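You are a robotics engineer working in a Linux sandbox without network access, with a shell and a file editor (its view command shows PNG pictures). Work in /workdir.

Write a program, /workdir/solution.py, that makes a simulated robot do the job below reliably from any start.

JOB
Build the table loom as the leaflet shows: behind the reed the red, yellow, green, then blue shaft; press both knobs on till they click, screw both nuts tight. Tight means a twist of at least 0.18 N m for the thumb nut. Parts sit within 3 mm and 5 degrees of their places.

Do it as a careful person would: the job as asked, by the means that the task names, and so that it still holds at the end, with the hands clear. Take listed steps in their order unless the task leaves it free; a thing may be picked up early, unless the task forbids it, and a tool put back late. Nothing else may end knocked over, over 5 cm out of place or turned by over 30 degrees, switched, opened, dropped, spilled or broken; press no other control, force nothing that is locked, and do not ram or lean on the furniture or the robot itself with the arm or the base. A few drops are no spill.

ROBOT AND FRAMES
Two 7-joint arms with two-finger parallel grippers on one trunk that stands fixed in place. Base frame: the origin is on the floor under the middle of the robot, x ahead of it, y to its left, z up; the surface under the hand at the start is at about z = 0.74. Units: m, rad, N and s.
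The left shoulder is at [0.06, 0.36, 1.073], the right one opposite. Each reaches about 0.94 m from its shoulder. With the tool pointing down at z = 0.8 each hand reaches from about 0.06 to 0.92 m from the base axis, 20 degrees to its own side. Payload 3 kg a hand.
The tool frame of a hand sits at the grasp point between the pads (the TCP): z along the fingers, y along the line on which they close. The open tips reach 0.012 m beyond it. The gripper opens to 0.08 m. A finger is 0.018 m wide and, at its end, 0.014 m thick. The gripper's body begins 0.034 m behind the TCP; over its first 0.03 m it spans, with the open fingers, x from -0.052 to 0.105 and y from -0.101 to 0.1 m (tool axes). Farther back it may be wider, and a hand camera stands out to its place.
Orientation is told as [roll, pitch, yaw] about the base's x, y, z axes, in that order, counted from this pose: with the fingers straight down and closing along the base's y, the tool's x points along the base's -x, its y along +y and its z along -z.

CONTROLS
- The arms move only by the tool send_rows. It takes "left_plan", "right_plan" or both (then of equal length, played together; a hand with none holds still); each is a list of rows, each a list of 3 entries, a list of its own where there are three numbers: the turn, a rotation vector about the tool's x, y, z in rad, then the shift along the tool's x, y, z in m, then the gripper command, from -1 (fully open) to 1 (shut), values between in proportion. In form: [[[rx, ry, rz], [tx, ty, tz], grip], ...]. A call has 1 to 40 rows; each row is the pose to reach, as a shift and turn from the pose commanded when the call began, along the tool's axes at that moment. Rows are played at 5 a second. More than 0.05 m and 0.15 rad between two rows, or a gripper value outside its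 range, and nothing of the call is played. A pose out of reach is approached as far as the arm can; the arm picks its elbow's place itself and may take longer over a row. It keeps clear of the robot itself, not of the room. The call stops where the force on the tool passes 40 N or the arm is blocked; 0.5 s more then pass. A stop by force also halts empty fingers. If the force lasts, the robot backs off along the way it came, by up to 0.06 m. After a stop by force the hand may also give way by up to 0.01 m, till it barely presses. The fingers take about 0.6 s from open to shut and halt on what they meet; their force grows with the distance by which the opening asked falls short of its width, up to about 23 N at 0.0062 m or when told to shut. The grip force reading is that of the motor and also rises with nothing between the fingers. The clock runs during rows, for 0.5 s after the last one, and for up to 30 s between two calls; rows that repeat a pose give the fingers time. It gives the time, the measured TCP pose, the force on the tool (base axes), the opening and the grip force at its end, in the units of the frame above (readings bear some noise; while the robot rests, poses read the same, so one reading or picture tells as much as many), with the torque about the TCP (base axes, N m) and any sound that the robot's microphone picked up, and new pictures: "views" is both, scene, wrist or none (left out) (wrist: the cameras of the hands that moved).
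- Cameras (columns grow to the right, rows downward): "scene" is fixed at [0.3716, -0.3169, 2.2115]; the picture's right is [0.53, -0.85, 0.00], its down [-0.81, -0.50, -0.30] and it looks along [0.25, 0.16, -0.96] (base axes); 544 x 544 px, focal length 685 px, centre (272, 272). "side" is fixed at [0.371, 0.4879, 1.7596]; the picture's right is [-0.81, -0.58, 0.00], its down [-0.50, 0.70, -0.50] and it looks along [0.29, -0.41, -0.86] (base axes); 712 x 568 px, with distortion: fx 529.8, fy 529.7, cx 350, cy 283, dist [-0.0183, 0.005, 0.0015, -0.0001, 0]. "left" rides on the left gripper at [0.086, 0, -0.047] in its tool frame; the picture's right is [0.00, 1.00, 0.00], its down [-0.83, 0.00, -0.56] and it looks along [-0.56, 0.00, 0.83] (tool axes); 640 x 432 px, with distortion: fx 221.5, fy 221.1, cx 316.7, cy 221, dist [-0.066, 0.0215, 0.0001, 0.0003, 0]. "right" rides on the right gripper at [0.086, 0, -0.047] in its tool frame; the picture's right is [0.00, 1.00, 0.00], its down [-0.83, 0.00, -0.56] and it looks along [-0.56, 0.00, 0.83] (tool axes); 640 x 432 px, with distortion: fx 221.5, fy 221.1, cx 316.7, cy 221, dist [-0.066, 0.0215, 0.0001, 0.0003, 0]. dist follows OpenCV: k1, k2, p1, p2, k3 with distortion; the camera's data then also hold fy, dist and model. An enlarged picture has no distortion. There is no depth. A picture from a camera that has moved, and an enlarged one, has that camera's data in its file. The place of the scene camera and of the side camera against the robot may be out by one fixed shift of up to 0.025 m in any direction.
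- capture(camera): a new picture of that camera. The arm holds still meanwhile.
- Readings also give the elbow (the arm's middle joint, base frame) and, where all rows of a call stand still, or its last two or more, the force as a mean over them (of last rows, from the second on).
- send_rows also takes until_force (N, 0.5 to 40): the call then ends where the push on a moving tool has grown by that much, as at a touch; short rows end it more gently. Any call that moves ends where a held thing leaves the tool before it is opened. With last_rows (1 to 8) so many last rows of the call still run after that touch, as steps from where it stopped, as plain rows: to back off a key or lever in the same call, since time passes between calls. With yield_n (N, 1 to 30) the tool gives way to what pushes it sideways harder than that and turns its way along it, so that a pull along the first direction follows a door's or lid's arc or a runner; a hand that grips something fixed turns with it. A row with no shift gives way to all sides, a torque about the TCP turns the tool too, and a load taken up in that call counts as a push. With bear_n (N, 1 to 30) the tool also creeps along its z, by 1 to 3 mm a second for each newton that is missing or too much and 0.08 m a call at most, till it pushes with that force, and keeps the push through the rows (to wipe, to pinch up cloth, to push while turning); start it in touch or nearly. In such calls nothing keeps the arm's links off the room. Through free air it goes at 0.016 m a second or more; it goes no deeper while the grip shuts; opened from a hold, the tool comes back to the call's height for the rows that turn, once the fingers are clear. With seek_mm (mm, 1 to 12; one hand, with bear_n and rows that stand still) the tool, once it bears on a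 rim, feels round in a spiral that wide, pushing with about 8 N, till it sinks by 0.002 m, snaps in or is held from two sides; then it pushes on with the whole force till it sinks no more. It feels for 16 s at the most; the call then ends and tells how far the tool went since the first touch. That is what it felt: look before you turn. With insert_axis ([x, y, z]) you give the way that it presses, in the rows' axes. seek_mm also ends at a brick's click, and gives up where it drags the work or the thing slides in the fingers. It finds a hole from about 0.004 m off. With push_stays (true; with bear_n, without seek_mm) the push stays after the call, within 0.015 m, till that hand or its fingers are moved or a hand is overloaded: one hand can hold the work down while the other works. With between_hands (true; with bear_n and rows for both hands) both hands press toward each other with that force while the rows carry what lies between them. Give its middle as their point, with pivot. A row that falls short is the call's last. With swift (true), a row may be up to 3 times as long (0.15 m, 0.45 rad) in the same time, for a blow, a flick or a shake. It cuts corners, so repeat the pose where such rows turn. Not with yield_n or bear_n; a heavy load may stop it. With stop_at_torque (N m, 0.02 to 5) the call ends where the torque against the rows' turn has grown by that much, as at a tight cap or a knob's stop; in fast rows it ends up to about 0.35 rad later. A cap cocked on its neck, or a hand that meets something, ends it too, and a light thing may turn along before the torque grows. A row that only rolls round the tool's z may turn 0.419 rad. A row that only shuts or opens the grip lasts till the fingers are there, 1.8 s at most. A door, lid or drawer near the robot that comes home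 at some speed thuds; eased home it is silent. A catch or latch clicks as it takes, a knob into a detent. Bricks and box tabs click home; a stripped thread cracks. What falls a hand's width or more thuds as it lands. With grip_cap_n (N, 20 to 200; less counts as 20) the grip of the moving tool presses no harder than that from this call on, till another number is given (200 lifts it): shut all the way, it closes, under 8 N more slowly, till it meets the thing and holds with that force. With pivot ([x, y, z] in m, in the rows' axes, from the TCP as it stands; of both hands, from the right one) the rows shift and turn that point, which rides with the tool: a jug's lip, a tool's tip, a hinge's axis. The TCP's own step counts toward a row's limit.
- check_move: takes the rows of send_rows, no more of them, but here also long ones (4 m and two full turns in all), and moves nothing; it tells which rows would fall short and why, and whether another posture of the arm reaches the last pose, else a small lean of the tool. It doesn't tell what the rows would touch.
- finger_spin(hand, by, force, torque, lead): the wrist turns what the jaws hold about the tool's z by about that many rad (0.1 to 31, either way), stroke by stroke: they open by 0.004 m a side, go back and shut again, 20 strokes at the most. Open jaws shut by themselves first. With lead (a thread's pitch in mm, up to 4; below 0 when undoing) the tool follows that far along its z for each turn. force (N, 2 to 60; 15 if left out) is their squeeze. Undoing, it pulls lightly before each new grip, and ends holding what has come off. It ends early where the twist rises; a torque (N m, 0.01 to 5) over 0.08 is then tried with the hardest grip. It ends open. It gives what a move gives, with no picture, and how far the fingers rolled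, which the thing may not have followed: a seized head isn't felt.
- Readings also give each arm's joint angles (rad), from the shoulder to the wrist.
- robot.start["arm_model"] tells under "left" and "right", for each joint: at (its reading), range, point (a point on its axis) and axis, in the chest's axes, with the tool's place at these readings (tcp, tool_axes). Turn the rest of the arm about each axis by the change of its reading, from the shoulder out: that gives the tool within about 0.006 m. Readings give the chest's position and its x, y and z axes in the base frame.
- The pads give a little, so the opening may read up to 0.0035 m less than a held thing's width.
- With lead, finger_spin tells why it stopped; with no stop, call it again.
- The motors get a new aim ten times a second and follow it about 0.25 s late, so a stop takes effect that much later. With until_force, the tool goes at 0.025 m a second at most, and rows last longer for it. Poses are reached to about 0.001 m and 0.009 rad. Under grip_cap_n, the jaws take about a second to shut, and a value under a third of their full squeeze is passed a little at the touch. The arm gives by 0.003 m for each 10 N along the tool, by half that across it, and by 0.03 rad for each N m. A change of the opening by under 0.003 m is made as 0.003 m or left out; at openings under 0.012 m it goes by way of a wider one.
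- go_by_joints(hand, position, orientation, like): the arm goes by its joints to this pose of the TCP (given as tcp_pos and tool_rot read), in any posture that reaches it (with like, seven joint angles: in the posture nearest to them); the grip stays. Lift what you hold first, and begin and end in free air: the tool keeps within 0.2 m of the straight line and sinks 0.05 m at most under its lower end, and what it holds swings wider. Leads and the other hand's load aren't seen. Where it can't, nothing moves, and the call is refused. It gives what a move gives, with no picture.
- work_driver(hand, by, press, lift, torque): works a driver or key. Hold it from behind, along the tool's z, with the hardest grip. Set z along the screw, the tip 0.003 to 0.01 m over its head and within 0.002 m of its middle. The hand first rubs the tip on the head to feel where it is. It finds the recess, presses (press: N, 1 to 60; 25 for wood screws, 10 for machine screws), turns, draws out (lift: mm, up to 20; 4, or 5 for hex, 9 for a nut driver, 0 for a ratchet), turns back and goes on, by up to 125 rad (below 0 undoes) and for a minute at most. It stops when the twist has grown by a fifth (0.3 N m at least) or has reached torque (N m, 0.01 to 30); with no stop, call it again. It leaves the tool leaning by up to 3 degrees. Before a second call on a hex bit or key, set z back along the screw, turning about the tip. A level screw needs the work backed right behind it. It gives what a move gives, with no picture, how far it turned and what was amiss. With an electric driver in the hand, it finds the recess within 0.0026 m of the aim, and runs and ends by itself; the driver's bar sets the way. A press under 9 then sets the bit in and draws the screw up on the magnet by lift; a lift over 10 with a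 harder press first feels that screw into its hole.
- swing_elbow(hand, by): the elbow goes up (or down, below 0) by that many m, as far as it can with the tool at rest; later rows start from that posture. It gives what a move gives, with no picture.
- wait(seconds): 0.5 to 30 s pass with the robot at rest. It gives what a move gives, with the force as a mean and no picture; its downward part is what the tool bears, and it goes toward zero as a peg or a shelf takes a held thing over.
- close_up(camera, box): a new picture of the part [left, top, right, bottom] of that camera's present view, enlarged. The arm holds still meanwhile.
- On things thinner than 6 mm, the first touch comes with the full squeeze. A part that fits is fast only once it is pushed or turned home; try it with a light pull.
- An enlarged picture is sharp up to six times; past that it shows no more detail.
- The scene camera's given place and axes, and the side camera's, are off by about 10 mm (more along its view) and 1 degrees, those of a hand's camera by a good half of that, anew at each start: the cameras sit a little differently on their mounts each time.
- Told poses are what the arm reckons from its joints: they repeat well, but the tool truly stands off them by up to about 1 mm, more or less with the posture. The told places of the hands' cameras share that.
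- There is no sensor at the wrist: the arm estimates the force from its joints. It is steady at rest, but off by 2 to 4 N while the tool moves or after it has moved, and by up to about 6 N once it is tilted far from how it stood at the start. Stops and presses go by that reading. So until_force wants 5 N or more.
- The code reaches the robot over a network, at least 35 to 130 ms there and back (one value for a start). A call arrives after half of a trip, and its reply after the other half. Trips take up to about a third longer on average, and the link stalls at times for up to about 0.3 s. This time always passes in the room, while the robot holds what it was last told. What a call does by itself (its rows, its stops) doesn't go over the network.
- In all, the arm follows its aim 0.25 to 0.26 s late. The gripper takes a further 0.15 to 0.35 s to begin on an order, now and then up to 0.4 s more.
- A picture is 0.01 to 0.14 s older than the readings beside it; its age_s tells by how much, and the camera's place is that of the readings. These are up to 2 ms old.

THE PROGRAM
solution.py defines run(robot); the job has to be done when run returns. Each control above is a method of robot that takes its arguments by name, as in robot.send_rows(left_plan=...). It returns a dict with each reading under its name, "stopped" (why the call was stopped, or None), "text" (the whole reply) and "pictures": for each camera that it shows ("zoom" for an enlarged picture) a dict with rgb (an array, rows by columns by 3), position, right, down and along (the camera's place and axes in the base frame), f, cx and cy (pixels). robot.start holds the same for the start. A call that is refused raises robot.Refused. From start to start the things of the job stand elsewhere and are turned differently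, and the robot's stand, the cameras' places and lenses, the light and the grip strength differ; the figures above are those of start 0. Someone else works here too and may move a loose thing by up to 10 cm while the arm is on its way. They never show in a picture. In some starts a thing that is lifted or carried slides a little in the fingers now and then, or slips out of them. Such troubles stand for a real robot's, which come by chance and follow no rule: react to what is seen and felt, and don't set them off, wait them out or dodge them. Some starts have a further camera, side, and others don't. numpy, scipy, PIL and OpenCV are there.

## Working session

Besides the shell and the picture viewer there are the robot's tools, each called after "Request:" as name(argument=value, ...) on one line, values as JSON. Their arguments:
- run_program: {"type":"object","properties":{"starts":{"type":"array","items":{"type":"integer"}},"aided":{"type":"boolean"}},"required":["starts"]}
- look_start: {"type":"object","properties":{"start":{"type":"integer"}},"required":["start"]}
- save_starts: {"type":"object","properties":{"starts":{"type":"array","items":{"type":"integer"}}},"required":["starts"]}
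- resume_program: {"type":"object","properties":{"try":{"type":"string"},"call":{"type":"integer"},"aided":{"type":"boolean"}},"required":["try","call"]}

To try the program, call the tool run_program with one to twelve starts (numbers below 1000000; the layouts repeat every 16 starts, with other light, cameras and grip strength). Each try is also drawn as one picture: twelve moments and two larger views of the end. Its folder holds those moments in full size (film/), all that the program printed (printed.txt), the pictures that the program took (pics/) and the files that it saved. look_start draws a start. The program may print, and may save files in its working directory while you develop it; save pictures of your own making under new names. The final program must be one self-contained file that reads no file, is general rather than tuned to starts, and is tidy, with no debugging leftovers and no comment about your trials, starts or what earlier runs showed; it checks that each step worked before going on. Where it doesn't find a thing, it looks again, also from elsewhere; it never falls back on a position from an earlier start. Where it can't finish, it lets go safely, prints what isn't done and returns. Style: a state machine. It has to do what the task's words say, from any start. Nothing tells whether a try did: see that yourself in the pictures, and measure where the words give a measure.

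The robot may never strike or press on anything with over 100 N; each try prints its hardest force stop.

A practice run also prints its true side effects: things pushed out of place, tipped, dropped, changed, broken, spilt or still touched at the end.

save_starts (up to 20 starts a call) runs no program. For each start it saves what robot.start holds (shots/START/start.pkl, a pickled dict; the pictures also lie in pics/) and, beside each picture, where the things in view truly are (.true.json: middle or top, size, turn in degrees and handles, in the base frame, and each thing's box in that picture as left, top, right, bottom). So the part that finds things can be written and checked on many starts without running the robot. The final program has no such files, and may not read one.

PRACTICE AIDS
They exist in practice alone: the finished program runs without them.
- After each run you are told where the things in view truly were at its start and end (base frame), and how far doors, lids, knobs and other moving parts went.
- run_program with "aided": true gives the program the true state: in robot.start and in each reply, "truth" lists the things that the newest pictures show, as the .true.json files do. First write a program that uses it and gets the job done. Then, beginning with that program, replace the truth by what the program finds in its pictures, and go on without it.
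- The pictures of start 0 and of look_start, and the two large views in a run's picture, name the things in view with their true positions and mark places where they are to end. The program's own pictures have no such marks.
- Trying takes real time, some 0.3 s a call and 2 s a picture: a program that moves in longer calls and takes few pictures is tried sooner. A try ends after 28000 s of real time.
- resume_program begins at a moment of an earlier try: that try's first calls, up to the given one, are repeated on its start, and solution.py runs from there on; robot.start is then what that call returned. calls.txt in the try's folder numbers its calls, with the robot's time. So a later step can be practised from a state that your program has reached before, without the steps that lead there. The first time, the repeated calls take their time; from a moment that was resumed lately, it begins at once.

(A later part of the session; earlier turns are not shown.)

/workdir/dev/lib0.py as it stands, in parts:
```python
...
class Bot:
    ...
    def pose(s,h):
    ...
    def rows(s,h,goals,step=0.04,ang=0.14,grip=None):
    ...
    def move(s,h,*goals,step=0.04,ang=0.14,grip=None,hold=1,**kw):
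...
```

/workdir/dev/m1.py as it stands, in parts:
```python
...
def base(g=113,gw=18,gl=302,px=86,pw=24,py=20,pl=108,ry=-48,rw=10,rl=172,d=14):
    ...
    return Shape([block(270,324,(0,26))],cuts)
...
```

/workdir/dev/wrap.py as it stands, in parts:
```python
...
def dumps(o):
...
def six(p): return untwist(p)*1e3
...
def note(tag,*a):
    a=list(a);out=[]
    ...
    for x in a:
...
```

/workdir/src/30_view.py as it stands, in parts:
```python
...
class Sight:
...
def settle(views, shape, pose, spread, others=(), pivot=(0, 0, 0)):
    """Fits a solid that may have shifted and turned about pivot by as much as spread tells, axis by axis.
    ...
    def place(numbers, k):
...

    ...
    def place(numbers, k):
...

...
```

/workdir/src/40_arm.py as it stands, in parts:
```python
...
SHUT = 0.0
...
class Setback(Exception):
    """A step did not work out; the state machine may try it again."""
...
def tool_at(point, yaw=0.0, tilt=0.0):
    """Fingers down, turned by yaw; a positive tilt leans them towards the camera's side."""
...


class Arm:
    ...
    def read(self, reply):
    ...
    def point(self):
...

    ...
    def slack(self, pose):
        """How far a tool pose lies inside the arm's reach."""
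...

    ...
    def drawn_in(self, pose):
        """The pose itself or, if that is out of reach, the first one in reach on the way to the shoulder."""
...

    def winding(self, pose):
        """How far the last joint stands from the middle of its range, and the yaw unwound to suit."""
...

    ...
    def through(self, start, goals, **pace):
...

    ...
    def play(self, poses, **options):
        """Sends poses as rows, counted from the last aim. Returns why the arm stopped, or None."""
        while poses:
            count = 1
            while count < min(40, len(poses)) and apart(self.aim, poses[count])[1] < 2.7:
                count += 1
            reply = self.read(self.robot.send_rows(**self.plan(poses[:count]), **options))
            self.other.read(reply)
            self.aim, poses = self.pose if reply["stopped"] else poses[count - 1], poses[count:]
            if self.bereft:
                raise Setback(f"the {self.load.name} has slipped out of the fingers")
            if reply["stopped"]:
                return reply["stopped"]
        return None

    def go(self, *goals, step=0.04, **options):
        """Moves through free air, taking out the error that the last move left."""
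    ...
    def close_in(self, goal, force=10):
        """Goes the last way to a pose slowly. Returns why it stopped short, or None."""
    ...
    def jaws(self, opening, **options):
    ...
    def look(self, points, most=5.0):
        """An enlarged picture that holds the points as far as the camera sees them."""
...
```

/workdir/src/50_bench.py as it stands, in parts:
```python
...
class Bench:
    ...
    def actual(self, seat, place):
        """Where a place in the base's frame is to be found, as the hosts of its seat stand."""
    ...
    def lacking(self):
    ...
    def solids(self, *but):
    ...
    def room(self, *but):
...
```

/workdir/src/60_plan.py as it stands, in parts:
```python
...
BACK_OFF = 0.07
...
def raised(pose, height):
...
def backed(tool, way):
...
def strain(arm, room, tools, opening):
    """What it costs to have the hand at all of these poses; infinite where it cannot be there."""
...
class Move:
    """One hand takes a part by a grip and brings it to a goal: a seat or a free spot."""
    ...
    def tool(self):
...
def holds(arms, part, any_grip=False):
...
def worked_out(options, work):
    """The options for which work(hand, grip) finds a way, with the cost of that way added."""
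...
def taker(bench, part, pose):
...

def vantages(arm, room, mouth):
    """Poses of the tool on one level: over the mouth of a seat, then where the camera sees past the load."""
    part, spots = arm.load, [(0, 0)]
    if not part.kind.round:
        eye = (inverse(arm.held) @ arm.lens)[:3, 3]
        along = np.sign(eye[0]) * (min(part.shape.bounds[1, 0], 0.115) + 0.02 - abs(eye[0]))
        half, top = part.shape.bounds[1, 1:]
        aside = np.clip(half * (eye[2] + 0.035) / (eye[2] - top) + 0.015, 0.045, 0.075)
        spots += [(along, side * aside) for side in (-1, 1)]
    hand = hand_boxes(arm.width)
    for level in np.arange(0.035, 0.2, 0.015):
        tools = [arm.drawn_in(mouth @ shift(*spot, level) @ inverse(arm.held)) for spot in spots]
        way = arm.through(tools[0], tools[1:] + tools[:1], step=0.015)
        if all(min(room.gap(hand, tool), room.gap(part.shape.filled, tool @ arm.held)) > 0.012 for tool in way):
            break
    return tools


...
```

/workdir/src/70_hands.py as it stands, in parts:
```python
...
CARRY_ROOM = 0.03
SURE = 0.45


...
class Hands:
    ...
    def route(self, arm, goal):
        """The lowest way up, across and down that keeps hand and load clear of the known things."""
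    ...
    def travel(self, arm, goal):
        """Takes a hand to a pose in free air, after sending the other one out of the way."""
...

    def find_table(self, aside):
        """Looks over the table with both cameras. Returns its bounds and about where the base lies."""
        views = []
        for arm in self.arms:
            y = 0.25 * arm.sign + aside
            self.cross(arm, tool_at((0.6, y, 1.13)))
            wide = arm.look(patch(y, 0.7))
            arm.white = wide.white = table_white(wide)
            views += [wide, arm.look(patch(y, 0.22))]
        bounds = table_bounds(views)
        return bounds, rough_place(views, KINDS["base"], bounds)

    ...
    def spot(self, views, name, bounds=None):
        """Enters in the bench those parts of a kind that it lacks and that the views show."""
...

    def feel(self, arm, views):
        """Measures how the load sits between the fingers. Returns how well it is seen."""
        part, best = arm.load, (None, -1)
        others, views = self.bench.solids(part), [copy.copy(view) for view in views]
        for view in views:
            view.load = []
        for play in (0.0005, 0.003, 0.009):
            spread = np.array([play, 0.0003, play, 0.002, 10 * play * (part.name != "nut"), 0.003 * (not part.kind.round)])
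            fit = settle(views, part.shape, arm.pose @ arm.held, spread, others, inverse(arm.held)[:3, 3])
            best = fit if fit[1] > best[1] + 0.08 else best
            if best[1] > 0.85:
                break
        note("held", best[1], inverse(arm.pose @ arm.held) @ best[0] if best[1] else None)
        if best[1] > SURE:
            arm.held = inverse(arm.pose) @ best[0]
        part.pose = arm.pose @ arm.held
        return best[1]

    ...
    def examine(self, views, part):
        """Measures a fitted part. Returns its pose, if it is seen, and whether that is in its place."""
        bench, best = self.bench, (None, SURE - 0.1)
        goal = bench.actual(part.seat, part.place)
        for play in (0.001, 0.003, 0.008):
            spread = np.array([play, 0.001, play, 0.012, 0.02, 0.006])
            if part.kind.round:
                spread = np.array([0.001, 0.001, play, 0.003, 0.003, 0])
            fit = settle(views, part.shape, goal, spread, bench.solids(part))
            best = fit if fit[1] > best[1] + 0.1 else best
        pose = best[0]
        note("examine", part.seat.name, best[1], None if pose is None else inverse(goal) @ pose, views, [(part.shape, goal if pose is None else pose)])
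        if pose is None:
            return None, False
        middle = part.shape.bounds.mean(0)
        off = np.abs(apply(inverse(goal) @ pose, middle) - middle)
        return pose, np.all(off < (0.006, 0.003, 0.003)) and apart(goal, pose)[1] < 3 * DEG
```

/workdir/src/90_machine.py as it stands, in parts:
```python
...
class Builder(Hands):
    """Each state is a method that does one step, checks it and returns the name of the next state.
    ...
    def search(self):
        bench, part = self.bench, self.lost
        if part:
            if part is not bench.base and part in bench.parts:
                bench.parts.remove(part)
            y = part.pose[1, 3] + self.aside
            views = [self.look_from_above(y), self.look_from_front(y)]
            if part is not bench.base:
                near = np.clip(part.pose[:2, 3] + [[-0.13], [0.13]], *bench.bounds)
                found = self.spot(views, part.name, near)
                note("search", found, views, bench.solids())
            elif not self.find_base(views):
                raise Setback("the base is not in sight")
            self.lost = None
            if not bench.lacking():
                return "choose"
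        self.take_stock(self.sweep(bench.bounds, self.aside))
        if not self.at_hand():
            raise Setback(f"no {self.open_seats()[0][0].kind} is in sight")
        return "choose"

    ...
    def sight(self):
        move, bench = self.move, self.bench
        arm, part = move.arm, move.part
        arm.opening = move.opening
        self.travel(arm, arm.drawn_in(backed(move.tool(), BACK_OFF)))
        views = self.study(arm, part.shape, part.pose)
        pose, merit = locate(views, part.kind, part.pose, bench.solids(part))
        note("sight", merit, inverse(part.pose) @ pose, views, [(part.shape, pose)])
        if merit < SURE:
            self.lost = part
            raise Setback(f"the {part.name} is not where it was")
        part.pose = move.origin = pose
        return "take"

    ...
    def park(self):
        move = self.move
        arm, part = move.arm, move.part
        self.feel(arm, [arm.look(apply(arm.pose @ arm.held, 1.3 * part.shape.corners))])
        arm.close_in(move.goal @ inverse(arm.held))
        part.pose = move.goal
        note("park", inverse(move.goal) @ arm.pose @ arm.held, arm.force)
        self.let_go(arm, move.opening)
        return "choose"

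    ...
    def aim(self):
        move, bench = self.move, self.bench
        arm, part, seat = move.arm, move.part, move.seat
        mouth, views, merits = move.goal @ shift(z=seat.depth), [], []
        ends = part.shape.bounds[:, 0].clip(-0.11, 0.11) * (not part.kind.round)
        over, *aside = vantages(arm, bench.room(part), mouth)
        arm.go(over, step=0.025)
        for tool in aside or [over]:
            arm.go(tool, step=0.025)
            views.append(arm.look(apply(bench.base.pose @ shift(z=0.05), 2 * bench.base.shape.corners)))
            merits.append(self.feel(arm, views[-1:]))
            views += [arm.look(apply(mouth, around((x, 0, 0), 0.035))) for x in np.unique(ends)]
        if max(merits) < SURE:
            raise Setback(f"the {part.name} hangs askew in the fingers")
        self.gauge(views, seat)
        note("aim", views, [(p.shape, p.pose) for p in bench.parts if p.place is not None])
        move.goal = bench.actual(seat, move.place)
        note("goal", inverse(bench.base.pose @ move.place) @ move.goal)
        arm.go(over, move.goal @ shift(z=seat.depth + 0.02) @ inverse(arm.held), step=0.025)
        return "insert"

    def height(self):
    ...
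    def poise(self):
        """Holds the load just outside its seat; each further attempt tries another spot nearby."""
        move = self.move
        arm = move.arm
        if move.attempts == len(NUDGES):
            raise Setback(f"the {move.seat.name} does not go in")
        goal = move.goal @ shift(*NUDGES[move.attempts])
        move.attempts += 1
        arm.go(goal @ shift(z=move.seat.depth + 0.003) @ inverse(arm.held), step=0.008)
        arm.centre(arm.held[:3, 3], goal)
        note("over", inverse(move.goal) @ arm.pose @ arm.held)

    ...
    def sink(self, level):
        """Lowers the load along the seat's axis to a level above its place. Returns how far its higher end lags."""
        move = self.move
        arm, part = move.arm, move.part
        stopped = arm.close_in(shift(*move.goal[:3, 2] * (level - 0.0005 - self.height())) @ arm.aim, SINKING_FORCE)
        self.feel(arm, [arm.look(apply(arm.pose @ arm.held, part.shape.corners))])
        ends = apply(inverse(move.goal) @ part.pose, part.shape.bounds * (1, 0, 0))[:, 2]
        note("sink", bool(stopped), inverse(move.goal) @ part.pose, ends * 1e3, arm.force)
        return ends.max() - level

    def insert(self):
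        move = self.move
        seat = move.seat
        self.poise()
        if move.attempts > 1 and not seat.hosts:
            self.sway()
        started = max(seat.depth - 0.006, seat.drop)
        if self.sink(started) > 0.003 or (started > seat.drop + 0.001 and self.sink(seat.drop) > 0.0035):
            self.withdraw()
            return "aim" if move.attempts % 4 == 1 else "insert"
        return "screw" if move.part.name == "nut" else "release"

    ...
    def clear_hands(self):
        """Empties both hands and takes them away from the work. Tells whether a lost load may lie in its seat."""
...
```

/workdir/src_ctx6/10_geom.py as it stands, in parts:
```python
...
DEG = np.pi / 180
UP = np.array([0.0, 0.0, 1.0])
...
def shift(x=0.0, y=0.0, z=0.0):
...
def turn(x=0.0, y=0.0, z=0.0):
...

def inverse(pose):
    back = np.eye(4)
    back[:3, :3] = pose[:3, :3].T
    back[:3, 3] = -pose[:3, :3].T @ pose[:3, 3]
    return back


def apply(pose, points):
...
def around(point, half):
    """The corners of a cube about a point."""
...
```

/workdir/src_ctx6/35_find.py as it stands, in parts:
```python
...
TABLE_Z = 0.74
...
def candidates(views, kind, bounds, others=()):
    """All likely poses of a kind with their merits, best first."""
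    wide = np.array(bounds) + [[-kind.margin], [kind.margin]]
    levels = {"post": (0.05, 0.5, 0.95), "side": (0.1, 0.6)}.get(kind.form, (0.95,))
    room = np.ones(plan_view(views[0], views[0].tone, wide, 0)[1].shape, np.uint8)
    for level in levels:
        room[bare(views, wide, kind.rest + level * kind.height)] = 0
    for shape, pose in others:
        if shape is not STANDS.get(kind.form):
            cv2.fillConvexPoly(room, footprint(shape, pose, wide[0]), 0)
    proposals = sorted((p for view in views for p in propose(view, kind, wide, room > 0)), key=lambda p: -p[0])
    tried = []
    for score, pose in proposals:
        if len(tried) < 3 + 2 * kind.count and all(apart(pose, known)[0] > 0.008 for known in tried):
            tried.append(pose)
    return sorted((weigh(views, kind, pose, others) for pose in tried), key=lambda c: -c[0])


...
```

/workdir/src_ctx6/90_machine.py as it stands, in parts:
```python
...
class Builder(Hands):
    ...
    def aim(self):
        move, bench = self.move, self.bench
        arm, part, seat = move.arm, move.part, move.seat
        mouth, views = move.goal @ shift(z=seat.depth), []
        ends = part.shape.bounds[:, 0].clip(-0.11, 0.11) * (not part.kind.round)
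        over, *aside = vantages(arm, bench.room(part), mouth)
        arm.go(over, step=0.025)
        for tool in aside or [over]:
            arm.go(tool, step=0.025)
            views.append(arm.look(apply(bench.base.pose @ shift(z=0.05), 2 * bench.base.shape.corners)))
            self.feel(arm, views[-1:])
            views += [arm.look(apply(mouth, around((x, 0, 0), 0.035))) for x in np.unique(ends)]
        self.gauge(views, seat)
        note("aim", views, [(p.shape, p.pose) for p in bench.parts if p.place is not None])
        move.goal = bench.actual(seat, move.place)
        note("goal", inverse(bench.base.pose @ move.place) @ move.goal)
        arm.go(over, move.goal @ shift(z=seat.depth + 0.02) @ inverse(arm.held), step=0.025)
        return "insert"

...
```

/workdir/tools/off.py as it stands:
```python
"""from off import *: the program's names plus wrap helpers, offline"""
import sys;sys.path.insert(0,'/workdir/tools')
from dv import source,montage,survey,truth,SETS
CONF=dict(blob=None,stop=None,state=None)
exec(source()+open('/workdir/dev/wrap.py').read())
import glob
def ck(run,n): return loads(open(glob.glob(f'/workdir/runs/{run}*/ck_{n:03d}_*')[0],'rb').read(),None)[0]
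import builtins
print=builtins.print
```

```bash
cd /workdir && python3 - <<'EOF'
import sys;sys.path.insert(0,'tools')
from off import *
for n in (100,150,176,191,199,201,214):
    b=ck('039',n);R=b.bench.base.pose[:3,:3];print(n,np.abs(R.T@R-np.eye(3)).max())
EOF
grep -v "^   held\|^   host\|^   base\|^   aim\|^   over\|^   goal\|^   carry\|^   push" runs/040_start1004/log.txt | grep -v "^\[.*\] \(take\|release\|choose\|aim\|insert\|check\)" | cut -c1-200 | head -130
```

```text
100 3.696763006821868e-09
150 8.08458463930073e-06
176 7.275852305066444e-05
191 0.005876315316089897
199 0.01752545494433755
201 0.05166056681498277
214 0.3795529534307692
[1] survey c0 t0 
   calibrate [np.float64(0.62), np.float64(0.84)] [-3.2 -2.2 -3.2 -3.7 -6.6 -2.2] [  749.9     9.9   739.2    -0.7     1.1 -1641.5]
   calibrate [np.float64(0.87), np.float64(0.68)] [ 7.3  0.3  2.  -0.2 -2.6  4.4] [  749.9     9.    738.1    -1.7     1.2 -1643.6]
   stock []
[3] sight c49 t92 park base l
   sight 0.97 [-0.4 -0.4  0.4  0.7 -1.5 -0.1]
   take 36.80 False [ 0.2 -0.1  0.3  1.1 -3.1  0.1] [-0.7  0.6 -0.8]
[5] draw c57 t135 
   draw 37.40 None [ 0.7  1.2 -2.8]
[6] search c60 t144 
   found base 0.90 [-0.3 12.7 -0.2 -0.6 -1.1 42.3]
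[8] sight c68 t163 park base r
   sight 0.90 [ 0.1 -0.1 -0.   4.3  1.1  0.9]
   take 36.50 False [ 0.7  0.5 -0.5  5.   6.7 -0.6] [0.4 0.1 3.1]
[10] draw c75 t177 
   draw 36.80 None [ 1.7 -3.8 -5. ]
[11] search c80 t184 
   found base 0.89 [-1.   0.  -0.2  1.5 -2.9  0.5]
[13] sight c86 t198 right side l
   sight 0.81 [ 0.4 -0.6 -0.3  0.4  0.3 -1.1]
   take 16.00 False [ 0.9 -0.3  0.3 -2.8  3.   0.2] [0.2 0.5 0.4]
[15] carry c95 t217 
   sink True [-1.9 -0.3 11.7  1.2 -3.3 -0.4] [11.2 12.2] [ 0.2 -1.1 -3.2]
   sink True [-6.6 -0.1  8.   1.8 54.3 -0.6] [16.2 -0.1] [ 0.4 -1.3 -3.3]
   sink False [-0.2 -0.4  9.5  2.1 -2.2 -2.5] [9.2 9.8] [-0.6  0.1 -3.4]
   sink False [-0.3 -0.3 -0.5  2.2 -2.  -2.3] [-0.8 -0.2] [-0.3  0.  -3.1]
   examine right side 0.96 [-0.1 -0.1 -0.2  5.5 -0.4 -0.8]
[23] sight c138 t258 left side l
   sight 0.89 [-0.2  0.5 -0.2  2.4 -0.5 -0.4]
   take 16.00 False [-0.4  0.3 -0.   3.2  0.1 -3.2] [ 0.7  0.  -0.4]
[25] carry c145 t272 
   sink False [ 0.1  0.   9.2 -1.1  1.6 -1.6] [9.4 8.9] [-2.2 -2.1 -3.2]
   sink False [ 0.4  0.3  0.2  1.  -2.6 -1.3] [-0.2  0.6] [-1.2 -1.4 -1.4]
   examine left side 0.99 [ 0.4  0.4  0.   7.  -0.8 -2.3]
[31] sight c168 t293 cloth roller r
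   sight 0.60 [ 0.  -0.2 -0.2 -0.   0.3  0.3]
   take 30.10 False [ 0.8  0.2 -0.4  0.   0.1  1.5] [-0.5 -0.1  2.3]
[33] carry c176 t311 
   sink False [ 0.1 -0.4 29.5  0.2  5.2 -0.1] [30.1 28.8] [1.3 0.  1.4]
   sink False [ 2.1  0.1  0.3  2.2 -6.8  1.7] [-0.5  1.3] [-0.2  0.8  2.2]
   examine cloth roller 0.88 [ 0.2 -0.1 -0.8 -0.   4.6 -0.7]
[39] sight c198 t332 warp roller r
   sight 0.67 [ 0.2  0.  -0.2  0.   0.   1. ]
   take 30.10 False [-0.6  0.3 -0.2 -2.3  4.3  0.7] [-0.8 -0.7  3. ]
[41] carry c205 t344 
   sink False [-0.2 -0.2 29.5  0.6 -4.7 -1.4] [28.9 30.2] [0.8 0.1 2.1]
   sink False [ 0.1  0.3  0.4  2.6 -0.2 -3.7] [0.4 0.5] [-1.6 -0.1  4.3]
   examine warp roller 0.93 [-0.7  0.2  0.1  0.  -1.5 -3.2]
[47] sight c227 t364 warp knob r
   sight 0.97 [ 0.8  0.4 -0.4 -0.  -0.   0. ]
   take 32.60 False [-0.1  0.3  0.4  0.6 -3.4  3.4] [-0.6 -0.3  2.5]
[49] carry c232 t377 
[50] brace c234 t385 
   brace
   braced [ 0.  -0.3 -0.7  0.   0.3  0.4] [-0.6  1.4 -0.8]
[51] align c239 t393 
   stub 1.00 [ 0.3 -0.7 -0.1  0.   0.   0. ]
[52] press c242 t394 
   TEXT send_rows ['heard: snap']
[55] sight c258 t416 park knob l
   sight 0.89 [-1.   0.6 -0.5 -0.   0.   0. ]
   take 32.60 False [ 0.4  0.4 -0.4 -5.  -2.  -0.6] [-1.4  0.3 -0.1]
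[57] carry c264 t436 
   TEXT send_rows ['stopped in row 8 (left hand): the held thing left the tool; the commanded pose is now the measured one']
Setback: the knob has slipped out of the fingers
[58] recover c266 t440 
[60] search c268 t444 
   search True
[62] sight c275 t459 cloth knob r
   sight 1.00 [ 0.3  0.3 -0.3 -0.   0.  -0. ]
   take 32.60 False [-0.5 -0.1  0.2 -3.8 -1.1 -1.4] [-2.3 -0.5  2.7]
[64] carry c282 t478 
[65] brace c284 t486 
   brace
   braced [ 0.7  0.3 -0.1  0.   0.3  0.5] [-1.1 -0.1 -0.5]
[66] align c290 t494 
   stub 1.00 [ 0.5 -0.1 -0.1  0.  -0.  -0. ]
[67] press c293 t495 
   TEXT send_rows ['heard: snap']
[70] sight c307 t515 back beam l
   sight 1.00 [ 1.1 -0.9 -1.1 -0.  -0.1  2.5]
   take 16.00 False [ 0.1  0.   0.6  3.3  0.4 -1.5] [-1.4  0.   0.3]
[72] carry c315 t531 
   sink False [ 0.5  0.2  5.5 -1.5 -4.6  1.1] [4.9 6.1] [-0.6 -0.1  1.2]
   sink True [ 0.4  0.3  5.6  0.4 -5.   0.5] [4.9 6.3] [-0.3  0.2  0. ]
   sink False [ 0.5  0.1  5.8  5.7 -4.4  3.4] [5.2 6.4] [-0.7  0.4  2.8]
   sink True [ 0.9  0.2  5.9  4.7 -3.8  2.9] [5.4 6.4] [0.2 0.5 0.3]
   sink False [ 1.4  0.1  6.  -1.2 -3.3  1.9] [5.5 6.4] [-0.6 -0.7  2.7]
   sink True [ 1.4  0.5  5.9  0.8 -3.5  1.9] [5.5 6.4] [-0.3  0.   0.3]
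   sink False [-0.6 -0.1  5.7  2.8  0.   0.7] [5.7 5.7] [0.8 0.4 2.3]
   sink False [-1.   0.1  2.4  3.7 18.7 -0.2] [ 4.9 -0.1] [0.1 0.  8. ]
   sink False [ 0.6  0.3  5.6  0.8 -5.8  1. ] [4.8 6.4] [-1.7  0.8  2.4]
   sink True [ 0.6  0.4  5.7  2.8 -5.2  1.4] [5.  6.4] [-1.   0.7  0.5]
   sink False [-1.3  0.2  1.7  1.8  5.7  0.9] [2.4 0.9] [3.9 0.9 1. ]
   sink False [-1.2  0.1  0.4  1.8  1.7  0.8] [0.6 0.2] [3.  0.8 1.1]
   examine back beam 1.00 [ 0.1  0.1  0.   0.4  1.5 -1.8]
[85] sight c395 t595 front beam l
   sight 1.00 [ 0.6 -0.6 -0.7  0.  -0.2  0.4]
   take 16.00 False [ 0.3 -0.1 -0.7  0.3 -1.2 -5. ] [-0.2 -0.3  0.1]
[87] carry c402 t608 
   sink False [0.  0.1 3.  3.3 0.5 0. ] [3.1 2.9] [-0.5 -1.6 -0.8]
   sink False [ 0.3  0.1 -0.1  3.3  2.4  0.1] [ 0.3 -0.4] [-0.3 -0.3 -0.6]
   examine front beam 0.88 [ 0.  -0.2 -0.2  1.   2.6 -0.9]
[93] sight c424 t629 left post r
   sight 0.85 [-0.3  0.3 -0.5 -0.2 -0.3 -1.9]
   take 22.10 False [-0.2  0.3 -0.1 -1.6  0.6 -3. ] [ 0.1 -1.4  2.6]
[95] carry c433 t649 
   sink False [-0.2  0.1  9.3  0.7  1.  -2.5] [9.3 9.2] [-0.7 -1.9  0.3]
   sink False [-0.1  0.2 -0.2  0.6 -0.3 -3.2] [-0.2 -0.2] [-0.7 -1.1  0.4]
   examine left post 0.92 [-0.2  0.3 -0.9 -0.5 -1.3  0.6]
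[101] sight c457 t676 right post r
   sight 0.83 [-0.1  0.  -0.3  1.1 -0.1  2.1]
   take 22.10 False [ 0.5 -0.  -0.3  1.9 -0.4 -0.2] [1.  0.3 1.8]
[103] carry c465 t692 
   sink False [ 0.1 -0.3  9.4 -0.3  2.  -2.9] [9.5 9.3] [-1.1 -1.1  1.1]
   sink False [-0.1 -0.4 -0.6  0.   4.  -3.6] [-0.4 -0.8] [-1.  -1.4  1.3]
   examine right post 0.92 [-0.1 -0.1 -0.6  0.6  2.3  0.7]
[109] sight c487 t714 red shaft r
   sight 0.95 [-0.5 -0.8 -0.5 -1.6  0.   0.3]
   take 5.80 False [ -0.3   1.1  -0.  -11.1   2.   -1.2] [-2.3 -0.3  3.4]
[111] carry c494 t726 
   sink False [ -0.1  -0.1 107.5   1.4   0.3   0.4] [107.5 107.5] [-0.3 -0.2  2.1]
   sink False [-0.1 -0.5  0.1 -0.2 -1.4  1.3] [0.  0.2] [-0.2 -0.5  1.4]
   examine red shaft 0.89 [-0.  -0.3  0.3 -1.5 -1.3  2.7]
[117] sight c517 t751 yellow shaft r
   sight 0.94 [-2.6 -1.   1.1 -0.8 -0.6  0.4]
   take 5.80 False [-0.8  0.6 -0.4  2.2 -1.4 -2.2] [ 0.4 -1.1  2.4]
[119] carry c525 t763 
   TEXT send_rows ['stopped in row 3 (right hand): the held thing left the tool; the commanded pose is now the measured one']
Setback: the yellow shaft has slipped out of the fingers
```

View /workdir/runs/040_start1004/film.png

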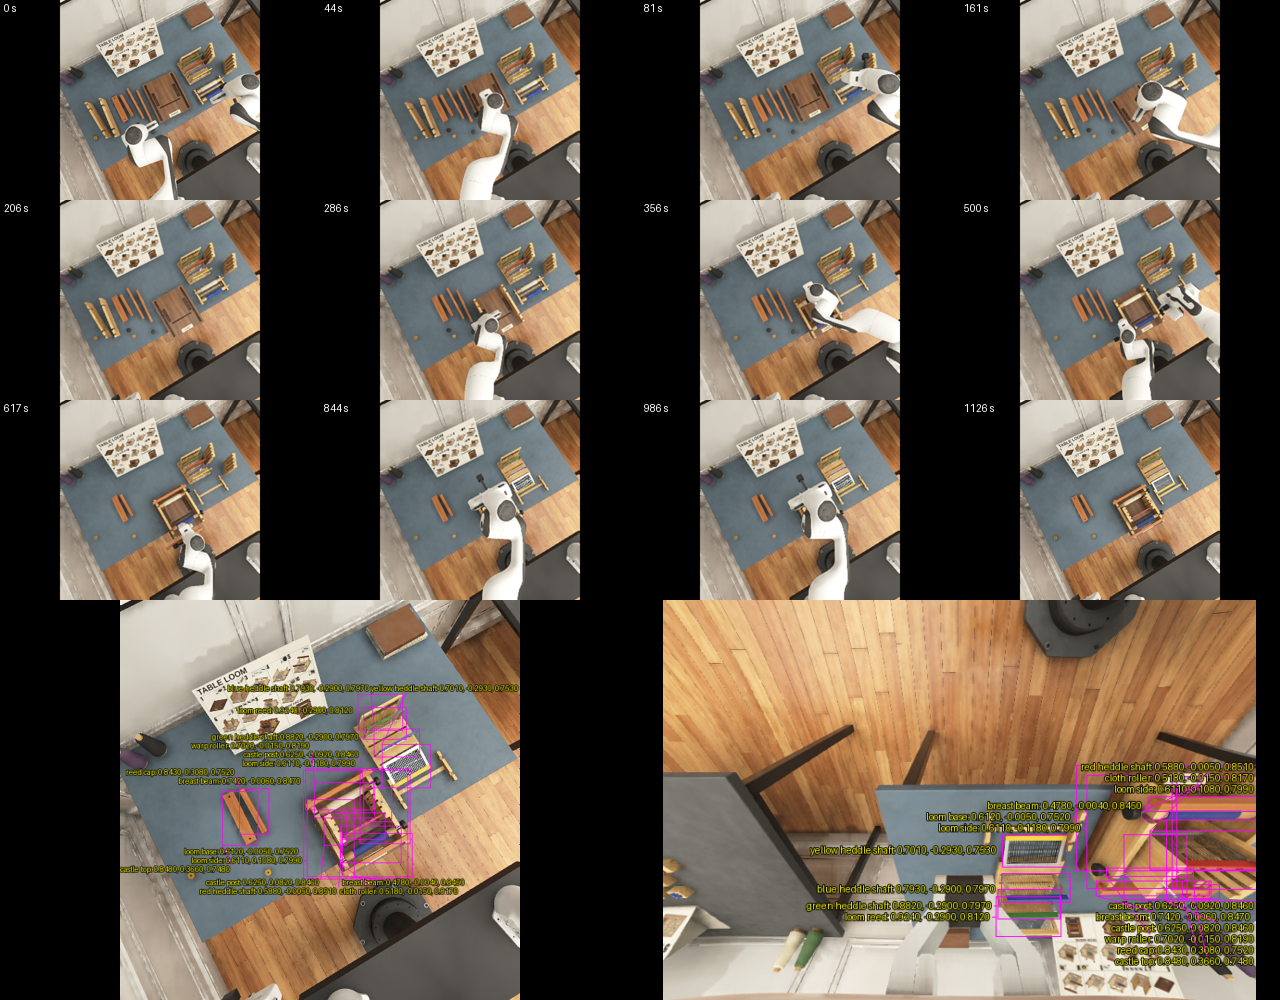

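```bash
cd /workdir && grep -l "left the tool" runs/*/log.txt runs/*/printed.txt 2>/dev/null; for d in runs/035_start1001 runs/035_start1002 runs/040_start1004; do echo == $d; grep -B2 -A6 "left the tool" $d/log.txt | cut -c1-140; done; sed -n '262,268p;523,530p' runs/040_start1004/calls.txt
```

```text
runs/035_start1001/log.txt
runs/035_start1002/log.txt
runs/039_start1002/log.txt
runs/040_start1004/log.txt
== runs/035_start1001
   aim
   goal [ 0.3 -0.   0.  -0.   0.   0.9]
   TEXT send_rows ['stopped in row 5 (right hand): the held thing left the tool; the commanded pose is now the measured one']
[45] insert c226 t392 
Setback: the warp roller has slipped out of the fingers
[46] recover c227 t394 
[47] choose c230 t400 
[48] search c230 t400 
   search False
== runs/035_start1002
   take 5.70 [-0.2 -0.1 -0.5 -1.5  4.9 -3. ]
[128] carry c565 t802 
   TEXT send_rows ['stopped in row 5 (right hand): the held thing left the tool; the commanded pose is now the measured one']
Setback: the yellow shaft has slipped out of the fingers
[129] recover c566 t804 
[130] choose c568 t810 
[131] search c568 t810 
   search True
[132] choose c574 t824 
--
   take 43.60 [-0.3  0.5 -0.  -2.1 -0.4 -2.3]
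[159] carry c686 t972 
   TEXT send_rows ['stopped in row 4 (left hand): the held thing left the tool; the commanded pose is now the measured one']
Setback: the castle top has slipped out of the fingers
[160] recover c688 t975 
[161] choose c690 t980 
[162] search c690 t980 
   search True
[163] choose c696 t994 
== runs/040_start1004
   take 32.60 False [ 0.4  0.4 -0.4 -5.  -2.  -0.6] [-1.4  0.3 -0.1]
[57] carry c264 t436 
   TEXT send_rows ['stopped in row 8 (left hand): the held thing left the tool; the commanded pose is now the measured one']
Setback: the knob has slipped out of the fingers
[58] recover c266 t440 
[59] choose c268 t444 
[60] search c268 t444 
   search True
[61] choose c275 t459 
--
   take 5.80 False [-0.8  0.6 -0.4  2.2 -1.4 -2.2] [ 0.4 -1.1  2.4]
[119] carry c525 t763 
   TEXT send_rows ['stopped in row 3 (right hand): the held thing left the tool; the commanded pose is now the measured one']
Setback: the yellow shaft has slipped out of the fingers
[120] recover c527 t765 
[121] choose c529 t771 
[122] search c529 t771 
   search False
   stock ['yellow shaft']
262 432.4 s send_rows
263 434.4 s send_rows
264 436.2 s send_rows
265 437.8 s send_rows
266 440.0 s send_rows
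267 441.6 s send_rows
268 444.4 s send_rows
523 759.3 s send_rows
524 761.3 s send_rows
525 762.6 s send_rows
526 764.3 s send_rows
527 765.4 s send_rows
528 767.2 s send_rows
529 771.0 s send_rows
530 776.0 s send_rows
```

```bash
cd /workdir && ls runs/040_start1004/ov_5[2-6]*; ls runs/040_start1004/pics | awk -F_ '$1>=527 && $1<545' | grep png; ls runs/040_start1004/film
```

```text
runs/040_start1004/ov_522_sight.jpg
runs/040_start1004/ov_535_search.jpg
runs/040_start1004/ov_557_stock.jpg
527_zoom.png
528_zoom.png
529_zoom.png
531_zoom.png
532_zoom.png
533_zoom.png
542_zoom.png
543_zoom.png
544_zoom.png
00_0s.png
01_44s.png
02_81s.png
03_161s.png
04_206s.png
05_286s.png
06_356s.png
07_500s.png
08_617s.png
09_844s.png
10_986s.png
11_1126s.png
```

View /workdir/runs/040_start1004/ov_535_search.jpg

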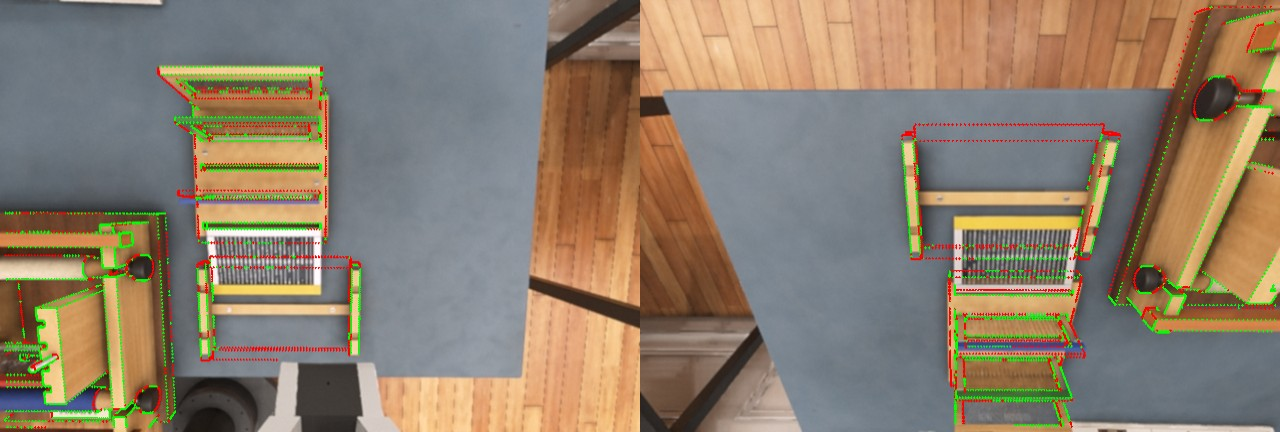

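```bash
cd /workdir
python3 - <<'EOF'
def sub(p,a,b,n=1):
    s=open(p).read();assert s.count(a)>=1,(p,a);open(p,'w').write(s.replace(a,b) if n==0 else s.replace(a,b,n))
sub('src/10_geom.py','''def inverse(pose):
    back = np.eye(4)
    back[:3, :3] = pose[:3, :3].T
    back[:3, 3] = -pose[:3, :3].T @ pose[:3, 3]
    return back
''','''def inverse(pose):
    return np.linalg.inv(pose)
''')
sub('src/40_arm.py','''            if reply["stopped"]:
                return reply["stopped"]
''','''            if "limit" in (reply["stopped"] or ""):
                raise Setback(f"the {self.name} hand has run into something")
            if reply["stopped"]:
                return reply["stopped"]
''')
sub('src/70_hands.py','''    def feel(self, arm, views):
        """Measures how the load sits between the fingers. Returns how well it is seen."""
        part, best = arm.load, (None, -1)
        others, views = self.bench.solids(part), [copy.copy(view) for view in views]
        for view in views:
            view.load = []
''','''    def feel(self, arm):
        """Measures how the load sits between the fingers. Returns how well it is seen."""
        part, best = arm.load, (None, -1)
        view = arm.look(apply(arm.pose @ arm.held, 1.2 * part.shape.corners))
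        view.load, others = [], self.bench.solids(part)
''')
sub('src/70_hands.py','settle(views, part.shape, arm.pose @ arm.held, spread,','settle([view], part.shape, arm.pose @ arm.held, spread,')
sub('src/70_hands.py','bench, best = self.bench, (None, SURE - 0.1)','bench, best = self.bench, (None, SURE)')
m='src/90_machine.py'
sub(m,'self.feel(arm, [arm.look(apply(arm.pose @ arm.held, 1.3 * part.shape.corners))])','self.feel(arm)',0)
sub(m,'self.feel(arm, [arm.look(apply(arm.pose @ arm.held, part.shape.corners))])','self.feel(arm)',0)
sub(m,'''        mouth, views, merits = move.goal @ shift(z=seat.depth), [], []''','''        mouth, views = move.goal @ shift(z=seat.depth), []''')
sub(m,'''        arm.go(over, step=0.025)
        for tool''','''        arm.go(over, step=0.025)
        if self.feel(arm) < SURE:
            raise Setback(f"the {part.name} hangs askew in the fingers")
        for tool''')
sub(m,'''            merits.append(self.feel(arm, views[-1:]))
''','')
sub(m,'''        if max(merits) < SURE:
            raise Setback(f"the {part.name} hangs askew in the fingers")
''','')
sub(m,'''inverse(arm.held), step=0.025)
        return "insert"''','''inverse(arm.held), step=0.025)
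        self.feel(arm)
        return "insert"''')
sub(m,'''        arm.go(goal @ shift(z=move.seat.depth + 0.003) @ inverse(arm.held), step=0.008)
''','''        if arm.go(goal @ shift(z=move.seat.depth + 0.003) @ inverse(arm.held), step=0.005, until_force=18):
            raise Setback(f"something is in the way of the {move.seat.name}")
''')
sub(m,'''        """Lowers the load along the seat's axis to a level above its place. Returns how far its higher end lags."""''',
'''        """Lowers the load along the seat's axis to a level above its place. Tells whether both of its ends follow."""''')
sub(m,'''        stopped = arm.close_in(shift(*move.goal[:3, 2] * (level''','''        arm.close_in(shift(*move.goal[:3, 2] * (level''')
sub(m,'''note("sink", bool(stopped), ''','''note("sink", ''')
sub(m,'''        return ends.max() - level
''','''        return ends.max() - level < 0.0033 and np.ptp(ends) < 0.004
''')
sub(m,'''        if self.sink(started) > 0.003 or (started > seat.drop + 0.001 and self.sink(seat.drop) > 0.0035):''',
'''        if not self.sink(started) or (started > seat.drop + 0.001 and not self.sink(seat.drop)):''')
sub(m,'''        self.travel(arm, arm.drawn_in(backed(move.tool(), BACK_OFF)))''','''        self.travel(arm, viewpoint(arm, bench.room(), part, move.tool()))''')
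sub(m,'''                found = self.spot(views, part.name, near)
                note("search", found, views, bench.solids())''','''                self.spot(views, part.name, near)
                note("search", bench.lacking(), views, bench.solids())''')
sub('src/60_plan.py','''def vantages(''','''def viewpoint(arm, room, part, tool):
    """A pose behind the one that takes a part, from which the camera sees the part's near end."""
    behind = backed(tool, BACK_OFF)
    ends = apply(part.pose, part.shape.bounds * (1, 0, 0) + part.shape.bounds[1, 2] * UP)
    for notch in range(6):
        pose = arm.drawn_in(shift(*0.012 * notch * behind[:3, 0] * (1 - UP)) @ behind @ turn(y=6 * DEG * notch))
        seen = apply(inverse(pose @ arm.lens), ends)
        if np.all(seen[:, 1] > -0.75 * seen[:, 2]) and strain(arm, room, [pose], arm.opening) < np.inf:
            return pose
    return arm.drawn_in(behind)


def vantages(''')
sub('src/35_find.py','for score, pose in proposals:','for _, pose in proposals:')
EOF
python3 tools/lint.py; cat shots/0/pics/*right*.true.json 2>/dev/null | head -c 900; ls shots/0 shots/0/pics
```

```text
undefined {}
attrs unknown {'close_up': 945, 'send_rows': 1483, 'finger_spin': 924, 'go_by_joints': 931, 'Refused': 2036}
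unused ['_']
unused local align {'part'}
long [983] lines 2043
{"time_s": 0.0, "things": [{"name": "loom base", "centre": [0.759, -0.05, 0.753], "size": [0.27, 0.324, 0.026], "yaw": 84.0, "tilt": 0, "foot_top_z": [0.74, 0.766], "box": [340, 144, 561, 307]}, {"name": "loom side", "centre": [0.719, 0.418, 0.79], "size": [0.016, 0.3, 0.1], "yaw": -86.0, "tilt": 0, "foot_top_z": [0.74, 0.84]}, {"name": "breast beam", "centre": [0.791, 0.142, 0.753], "size": [0.268, 0.016, 0.026], "yaw": -4.0, "tilt": 0, "foot_top_z": [0.74, 0.766], "box": [477, 193, 578, 305]}, {"name": "castle post", "centre": [0.912, -0.471, 0.837], "size": [0.022, 0.106, 0.194], "yaw": -110.0, "tilt": 0, "foot_top_z": [0.74, 0.934], "box": [170, 285, 229, 393]}, {"name": "loom side", "centre": [0.891, 0.359, 0.79], "size": [0.016, 0.3, 0.1], "yaw": -92.0, "tilt": 0, "foot_top_z": [0.74, 0.84], "box": [539, 234, 657, 370]}, {"name": "breast beam", "centre": [0.789, 0.204, 0.753], "sizshots/0:
pics
start.pkl

shots/0/pics:
000_left.json
000_left.png
000_left.true.json
000_right.json
000_right.png
000_right.true.json
000_scene.json
000_scene.png
000_scene.true.json
000_side.json
000_side.png
000_side.true.json
```

```bash
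cd /workdir && sed -i 's/arm, part, seat = move.arm, move.part, move.seat\n        goal = bench.actual(seat, move.place)/X/' src/90_machine.py && python3 - <<'EOF'
def sub(p,a,b):
    s=open(p).read();assert s.count(a)==1,(p,a,s.count(a));open(p,'w').write(s.replace(a,b))
sub('src/90_machine.py','''        arm, part, seat = move.arm, move.part, move.seat
        goal = bench.actual(seat, move.place)''','''        arm, seat = move.arm, move.seat
        goal = bench.actual(seat, move.place)''')
sub('src/70_hands.py','''    def find_table(self, aside):''','''    def look_around(self, point, half=0.17):
        """Views of what lies about a point, from three sides."""
        arm = max(self.arms, key=lambda arm: arm.slack(tool_at((*point[:2], LOOKOUT))))
        wound, yaw = arm.winding(tool_at((*point[:2], LOOKOUT)))
        views = []
        for third in (-1, 0, 1):
            tool = tool_at((*point[:2], LOOKOUT), yaw - wound + third * 115 * DEG) @ shift(0.05)
            self.travel(arm, arm.drawn_in(tool))
            views.append(arm.look(around((*point[:2], TABLE_Z), half) * (1 - UP) + TABLE_Z * UP))
        return views

    def find_table(self, aside):''')
sub('src/70_hands.py','SURE = 0.45\n','LOOKOUT = 1.04\nSURE = 0.45\n')
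EOF
cat > dev/x_drop.py <<'EOF'
def _choose(self):
    bench=self.bench;rng=np.random.default_rng(int(bench.base.pose[0,3]*1e5))
    def truth_of(name):
        t=P.last.get('truth') or []
        return [(x['name'],x['centre'],x['yaw'],x['tilt']) for x in (t['things'] if isinstance(t,dict) else t) if name.split()[-1] in x['name']]
    # heddle test on the front shaft
    arm=self.arms[1]
    front=min((p for p in bench.parts if p.kind.form=='shaft'),key=lambda p:p.pose[0,3])
    best=None
    for sx in (-1,1):
        for yaw in (90,-90):
            for tilt in (45,):
                tool=front.pose@tool_at((sx*.07675,0,.078),yaw*DEG,tilt*DEG)
                if tool[0,2]>0.3:
                    c=strain(arm,bench.room(),[tool,backed(tool,.03)],.0125+.008);print('stile',sx,yaw,c)
                    if not best or c<best[0]: best=c,tool
    tool=best[1]
    try:
        arm.opening=.0205
        self.travel(arm,backed(tool,.05));arm.go(backed(tool,.025),step=.01)
        st=arm.close_in(tool,6);print('heddle',st,six(inverse(tool)@arm.pose),arm.force)
        v=[arm.look(apply(front.pose,front.shape.corners))]
        if not st:
            arm.jaws(SHUT);print('width',arm.width*1e3);v.append(arm.look(apply(front.pose,front.shape.corners)));arm.jaws(.0205)
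        note('heddle',v,[(front.shape,front.pose)])
        arm.go(backed(tool,.05),step=.01)
    except Setback as e: print('heddle',e)
    order=[p for p in bench.parts if p is not bench.base]
    rank=dict(knob=0,nut=0,roller=1,shaft=2,reed=3,post=4,side=5,top=6,cap=7,beam=8)
    order.sort(key=lambda p:(rank[p.kind.form],p.pose[0,3] if p.kind.form in('shaft','roller','post') else -p.pose[1,3]))
    for k,part in enumerate(order):
        try:
            tk=worked_out(holds(self.arms,part),taker(bench,part,part.pose))
            if not tk: print('no grip',part.name);continue
            c,arm,grip,taking=tk[0]
            move=self.move=Move(c,arm,part,grip,taking,part.pose)
            Builder.__dict__['sight'](self);Builder.__dict__['take'](self)
            arm.go(raised(arm.pose,.025),step=.008)
            goal=arm.drawn_in(shift(.61-arm.point[0],bench.base.pose[1,3]-arm.point[1],0.1 if part.kind.form not in('shaft','reed') else .16)@arm.pose)
            way=arm.through(arm.pose,self.route(arm,goal),step=.035)
            n=int(rng.integers(1,4));arm.aim=arm.pose
            plan=arm.plan(way[:n+2]);rows=plan[arm.name+'_plan']
            for r in rows[n-1:]: r[2]=1-2*(part.grasp.width+.005)/.08
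            p0=arm.point.copy()
            arm.read(P.send_rows(**plan));arm.aim=arm.pose;arm.load=None;arm.opening=arm.width
            lastpose=arm.pose@arm.held
            print('DROP',k,part.name,'row',n,'moved',(arm.point-p0)*1e3)
            arm.go(arm.drawn_in(backed(arm.pose,.04)),step=.02)
            views=self.look_around(lastpose[:3,3])
            print('  truth',truth_of(part.name),'was',np.round(part.pose[:3,3],3).tolist())
            T=P.last.get('truth')
            open('drop_%02d.pkl'%k,'wb').write(dumps((part.name,bench.parts.index(part),lastpose,views,bench,T)))
            note('drop%d'%k,views,[(part.shape,part.pose)])
            if part.kind.form in('shaft','reed','post','side'): part.pose=shift(5,0,0)@part.pose
        except Setback as e:
            print('setback',part.name,e);self.lost=None
            try: self.clear_hands()
            except Setback as e: print(e)
    raise Stop
Builder.choose=_choose
EOF
python3 tools/build.py x=dev/x_drop.py loud
```

```text
(no output)
```

Request:
run_program(starts=[1005], aided=true)

```text
start 1005: the program ran to its end; ended at 662 s after 319 calls; force stops 0; side effects: none; picture: runs/041_start1005/film.png
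truly, at the start (base frame, m): loom base middle [0.811, -0.046, 0.753], turned -95.0 degrees; loom side middle [0.788, 0.407, 0.79], turned -98.0 degrees; breast beam middle [0.825, 0.148, 0.753], turned 1.0 degrees; castle post middle [0.81, -0.484, 0.837], turned -125.0 degrees; loom side middle [0.826, 0.502, 0.79], turned -79.0 degrees; breast beam middle [0.787, 0.194, 0.753], turned -4.0 degrees; castle post middle [0.803, -0.573, 0.837], turned -67.0 degrees; cloth roller middle [0.588, -0.373, 0.761], turned 0.0 degrees; warp roller middle [0.662, -0.373, 0.761], turned 180.0 degrees; red heddle shaft middle [0.84, -0.34, 0.797], turned -90.0 degrees; yellow heddle shaft middle [0.756, -0.34, 0.797], turned -90.0 degrees; green heddle shaft middle [0.882, -0.34, 0.797], turned -90.0 degrees; blue heddle shaft middle [0.798, -0.34, 0.797], turned -90.0 degrees; loom reed middle [0.924, -0.34, 0.812], turned -90.0 degrees; reed cap middle [0.824, 0.255, 0.752], turned 3.0 degrees; castle top middle [0.78, 0.319, 0.748], turned -6.0 degrees
truly, at the end (base frame, m): loom base middle [0.811, -0.046, 0.753], turned -95.0 degrees; loom side middle [0.786, 0.407, 0.79], turned -97.0 degrees; breast beam middle [0.792, 0.12, 0.753], turned -3.0 degrees; castle post middle [0.808, -0.48, 0.837], turned -125.0 degrees; loom side middle [0.829, 0.502, 0.79], turned -79.0 degrees; breast beam middle [0.787, 0.192, 0.753], turned -4.0 degrees; castle post middle [0.718, -0.709, 0.751], turned 24.0 degrees; cloth roller middle [0.589, -0.361, 0.769], turned 44.0 degrees; warp roller middle [0.661, -0.374, 0.761], turned 180.0 degrees; red heddle shaft middle [0.836, -0.339, 0.793], turned -90.0 degrees; yellow heddle shaft middle [0.761, -0.34, 0.797], turned -90.0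 degrees; green heddle shaft middle [0.877, -0.34, 0.797], turned -90.0 degrees; blue heddle shaft middle [0.793, -0.341, 0.797], turned -90.0 degrees; loom reed middle [0.962, -0.336, 0.758], turned -89.0 degrees; reed cap middle [0.789, 0.216, 0.751], turned -7.0 degrees; castle top middle [0.78, 0.319, 0.748], turned -6.0 degrees
t get to its place: out of reach
[22] sight c201 t435 park post r
   sight 0.80 [ 1.  -1.6 -1.5 -1.3  0.7  8.8]
[23] take c206 t442 
   take 22.10 False [ 0.3  0.4 -0.1 -0.4  0.3 -0.7] [-1.7 -2.6  3.6]
DROP 11 post row 1 moved [  0.4   0.4 105.1]
  truth [('castle post', [0.81, -0.484, 0.837], -125.0, 0), ('castle post', [0.718, -0.709, 0.751], 24.0, 90)] was [0.802, -0.573, 0.738]
   drop11
[24] sight c218 t466 park post r
   sight 0.78 [-0.7 -0.3 -1.9 -2.5  1.1 -0.9]
[25] take c223 t476 
   take 22.10 False [-0.3  0.4 -0.3  0.2  0.5  4.7] [-2.2 -3.4  1.9]
   TEXT send_rows ['heard: thud']
DROP 12 post row 2 moved [ -0.4   0.4 119.7]
  truth [('castle post', [0.808, -0.48, 0.837], -125.0, 0), ('castle post', [0.718, -0.709, 0.751], 24.0, 90)] was [0.809, -0.483, 0.738]
   drop12
[26] sight c235 t499 park side l
   sight 0.60 [-1.  -0.4 -0.8 -0.1  0.6 -1. ]
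[27] take c240 t510 
   take 16.00 False [ 0.   0.2 -0.1  3.9  1.7  2.3] [1.8 0.8 1.1]
DROP 13 side row 2 moved [  0.3  -0.2 119.8]
  truth [('loom side', [0.788, 0.407, 0.79], -98.0, 0), ('loom side', [0.829, 0.502, 0.79], -79.0, 0)] was [0.813, 0.499, 0.74]
   drop13
[28] sight c253 t537 park side l
   sight 0.77 [-0.1  0.1  0.3  0.   1.  -0.5]
[29] take c257 t543 
   take 16.00 False [ 0.  -0.6  0.4 -0.9  0.8 -3. ] [2.  1.1 1.4]
DROP 14 side row 1 moved [-24.  -59.6  40.3]
  truth [('loom side', [0.786, 0.407, 0.79], -97.0, 0), ('loom side', [0.829, 0.502, 0.79], -79.0, 0)] was [0.788, 0.406, 0.739]
   drop14
[30] sight c269 t568 park castle top l
   sight 0.97 [-0.8  0.1 -0.2  0.   0.8  0.1]
[31] take c273 t574 
setback castle top the fingers met something on their way to the castle top
[32] sight c277 t583 park reed cap l
   sight 1.00 [-0.6 -0.4 -0.5 -0.   0.2 -1.3]
[33] take c281 t588 
   take 21.30 False [-0.2 -0.4  0.  -2.5 -5.7 -2.7] [0.4 1.2 0.8]
DROP 16 reed cap row 2 moved [-58.  -82.5  48.8]
  truth [('reed cap', [0.788, 0.216, 0.751], -7.0, 90)] was [0.823, 0.254, 0.739]
   drop16
[34] sight c294 t614 park beam l
   sight 1.00 [-1.3  2.8  0.1 -0.   0.1 -7.7]
[35] take c298 t620 
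setback beam the fingers met something on their way to the beam
[36] sight c302 t630 park beam l
   sight 1.00 [ 1.3 -0.7 -0.2 -0.  -0.1  0.1]
[37] take c306 t635 
   take 16.00 False [-0.7  0.  -0.5 -3.1 -3.6  3.7] [1.6 0.4 1.1]
DROP 18 beam row 2 moved [-64.4 -64.5  53.3]
  truth [('breast beam', [0.792, 0.12, 0.753], -3.0, 0), ('breast beam', [0.787, 0.192, 0.753], -4.0, 0)] was [0.825, 0.148, 0.739]
   drop18
```

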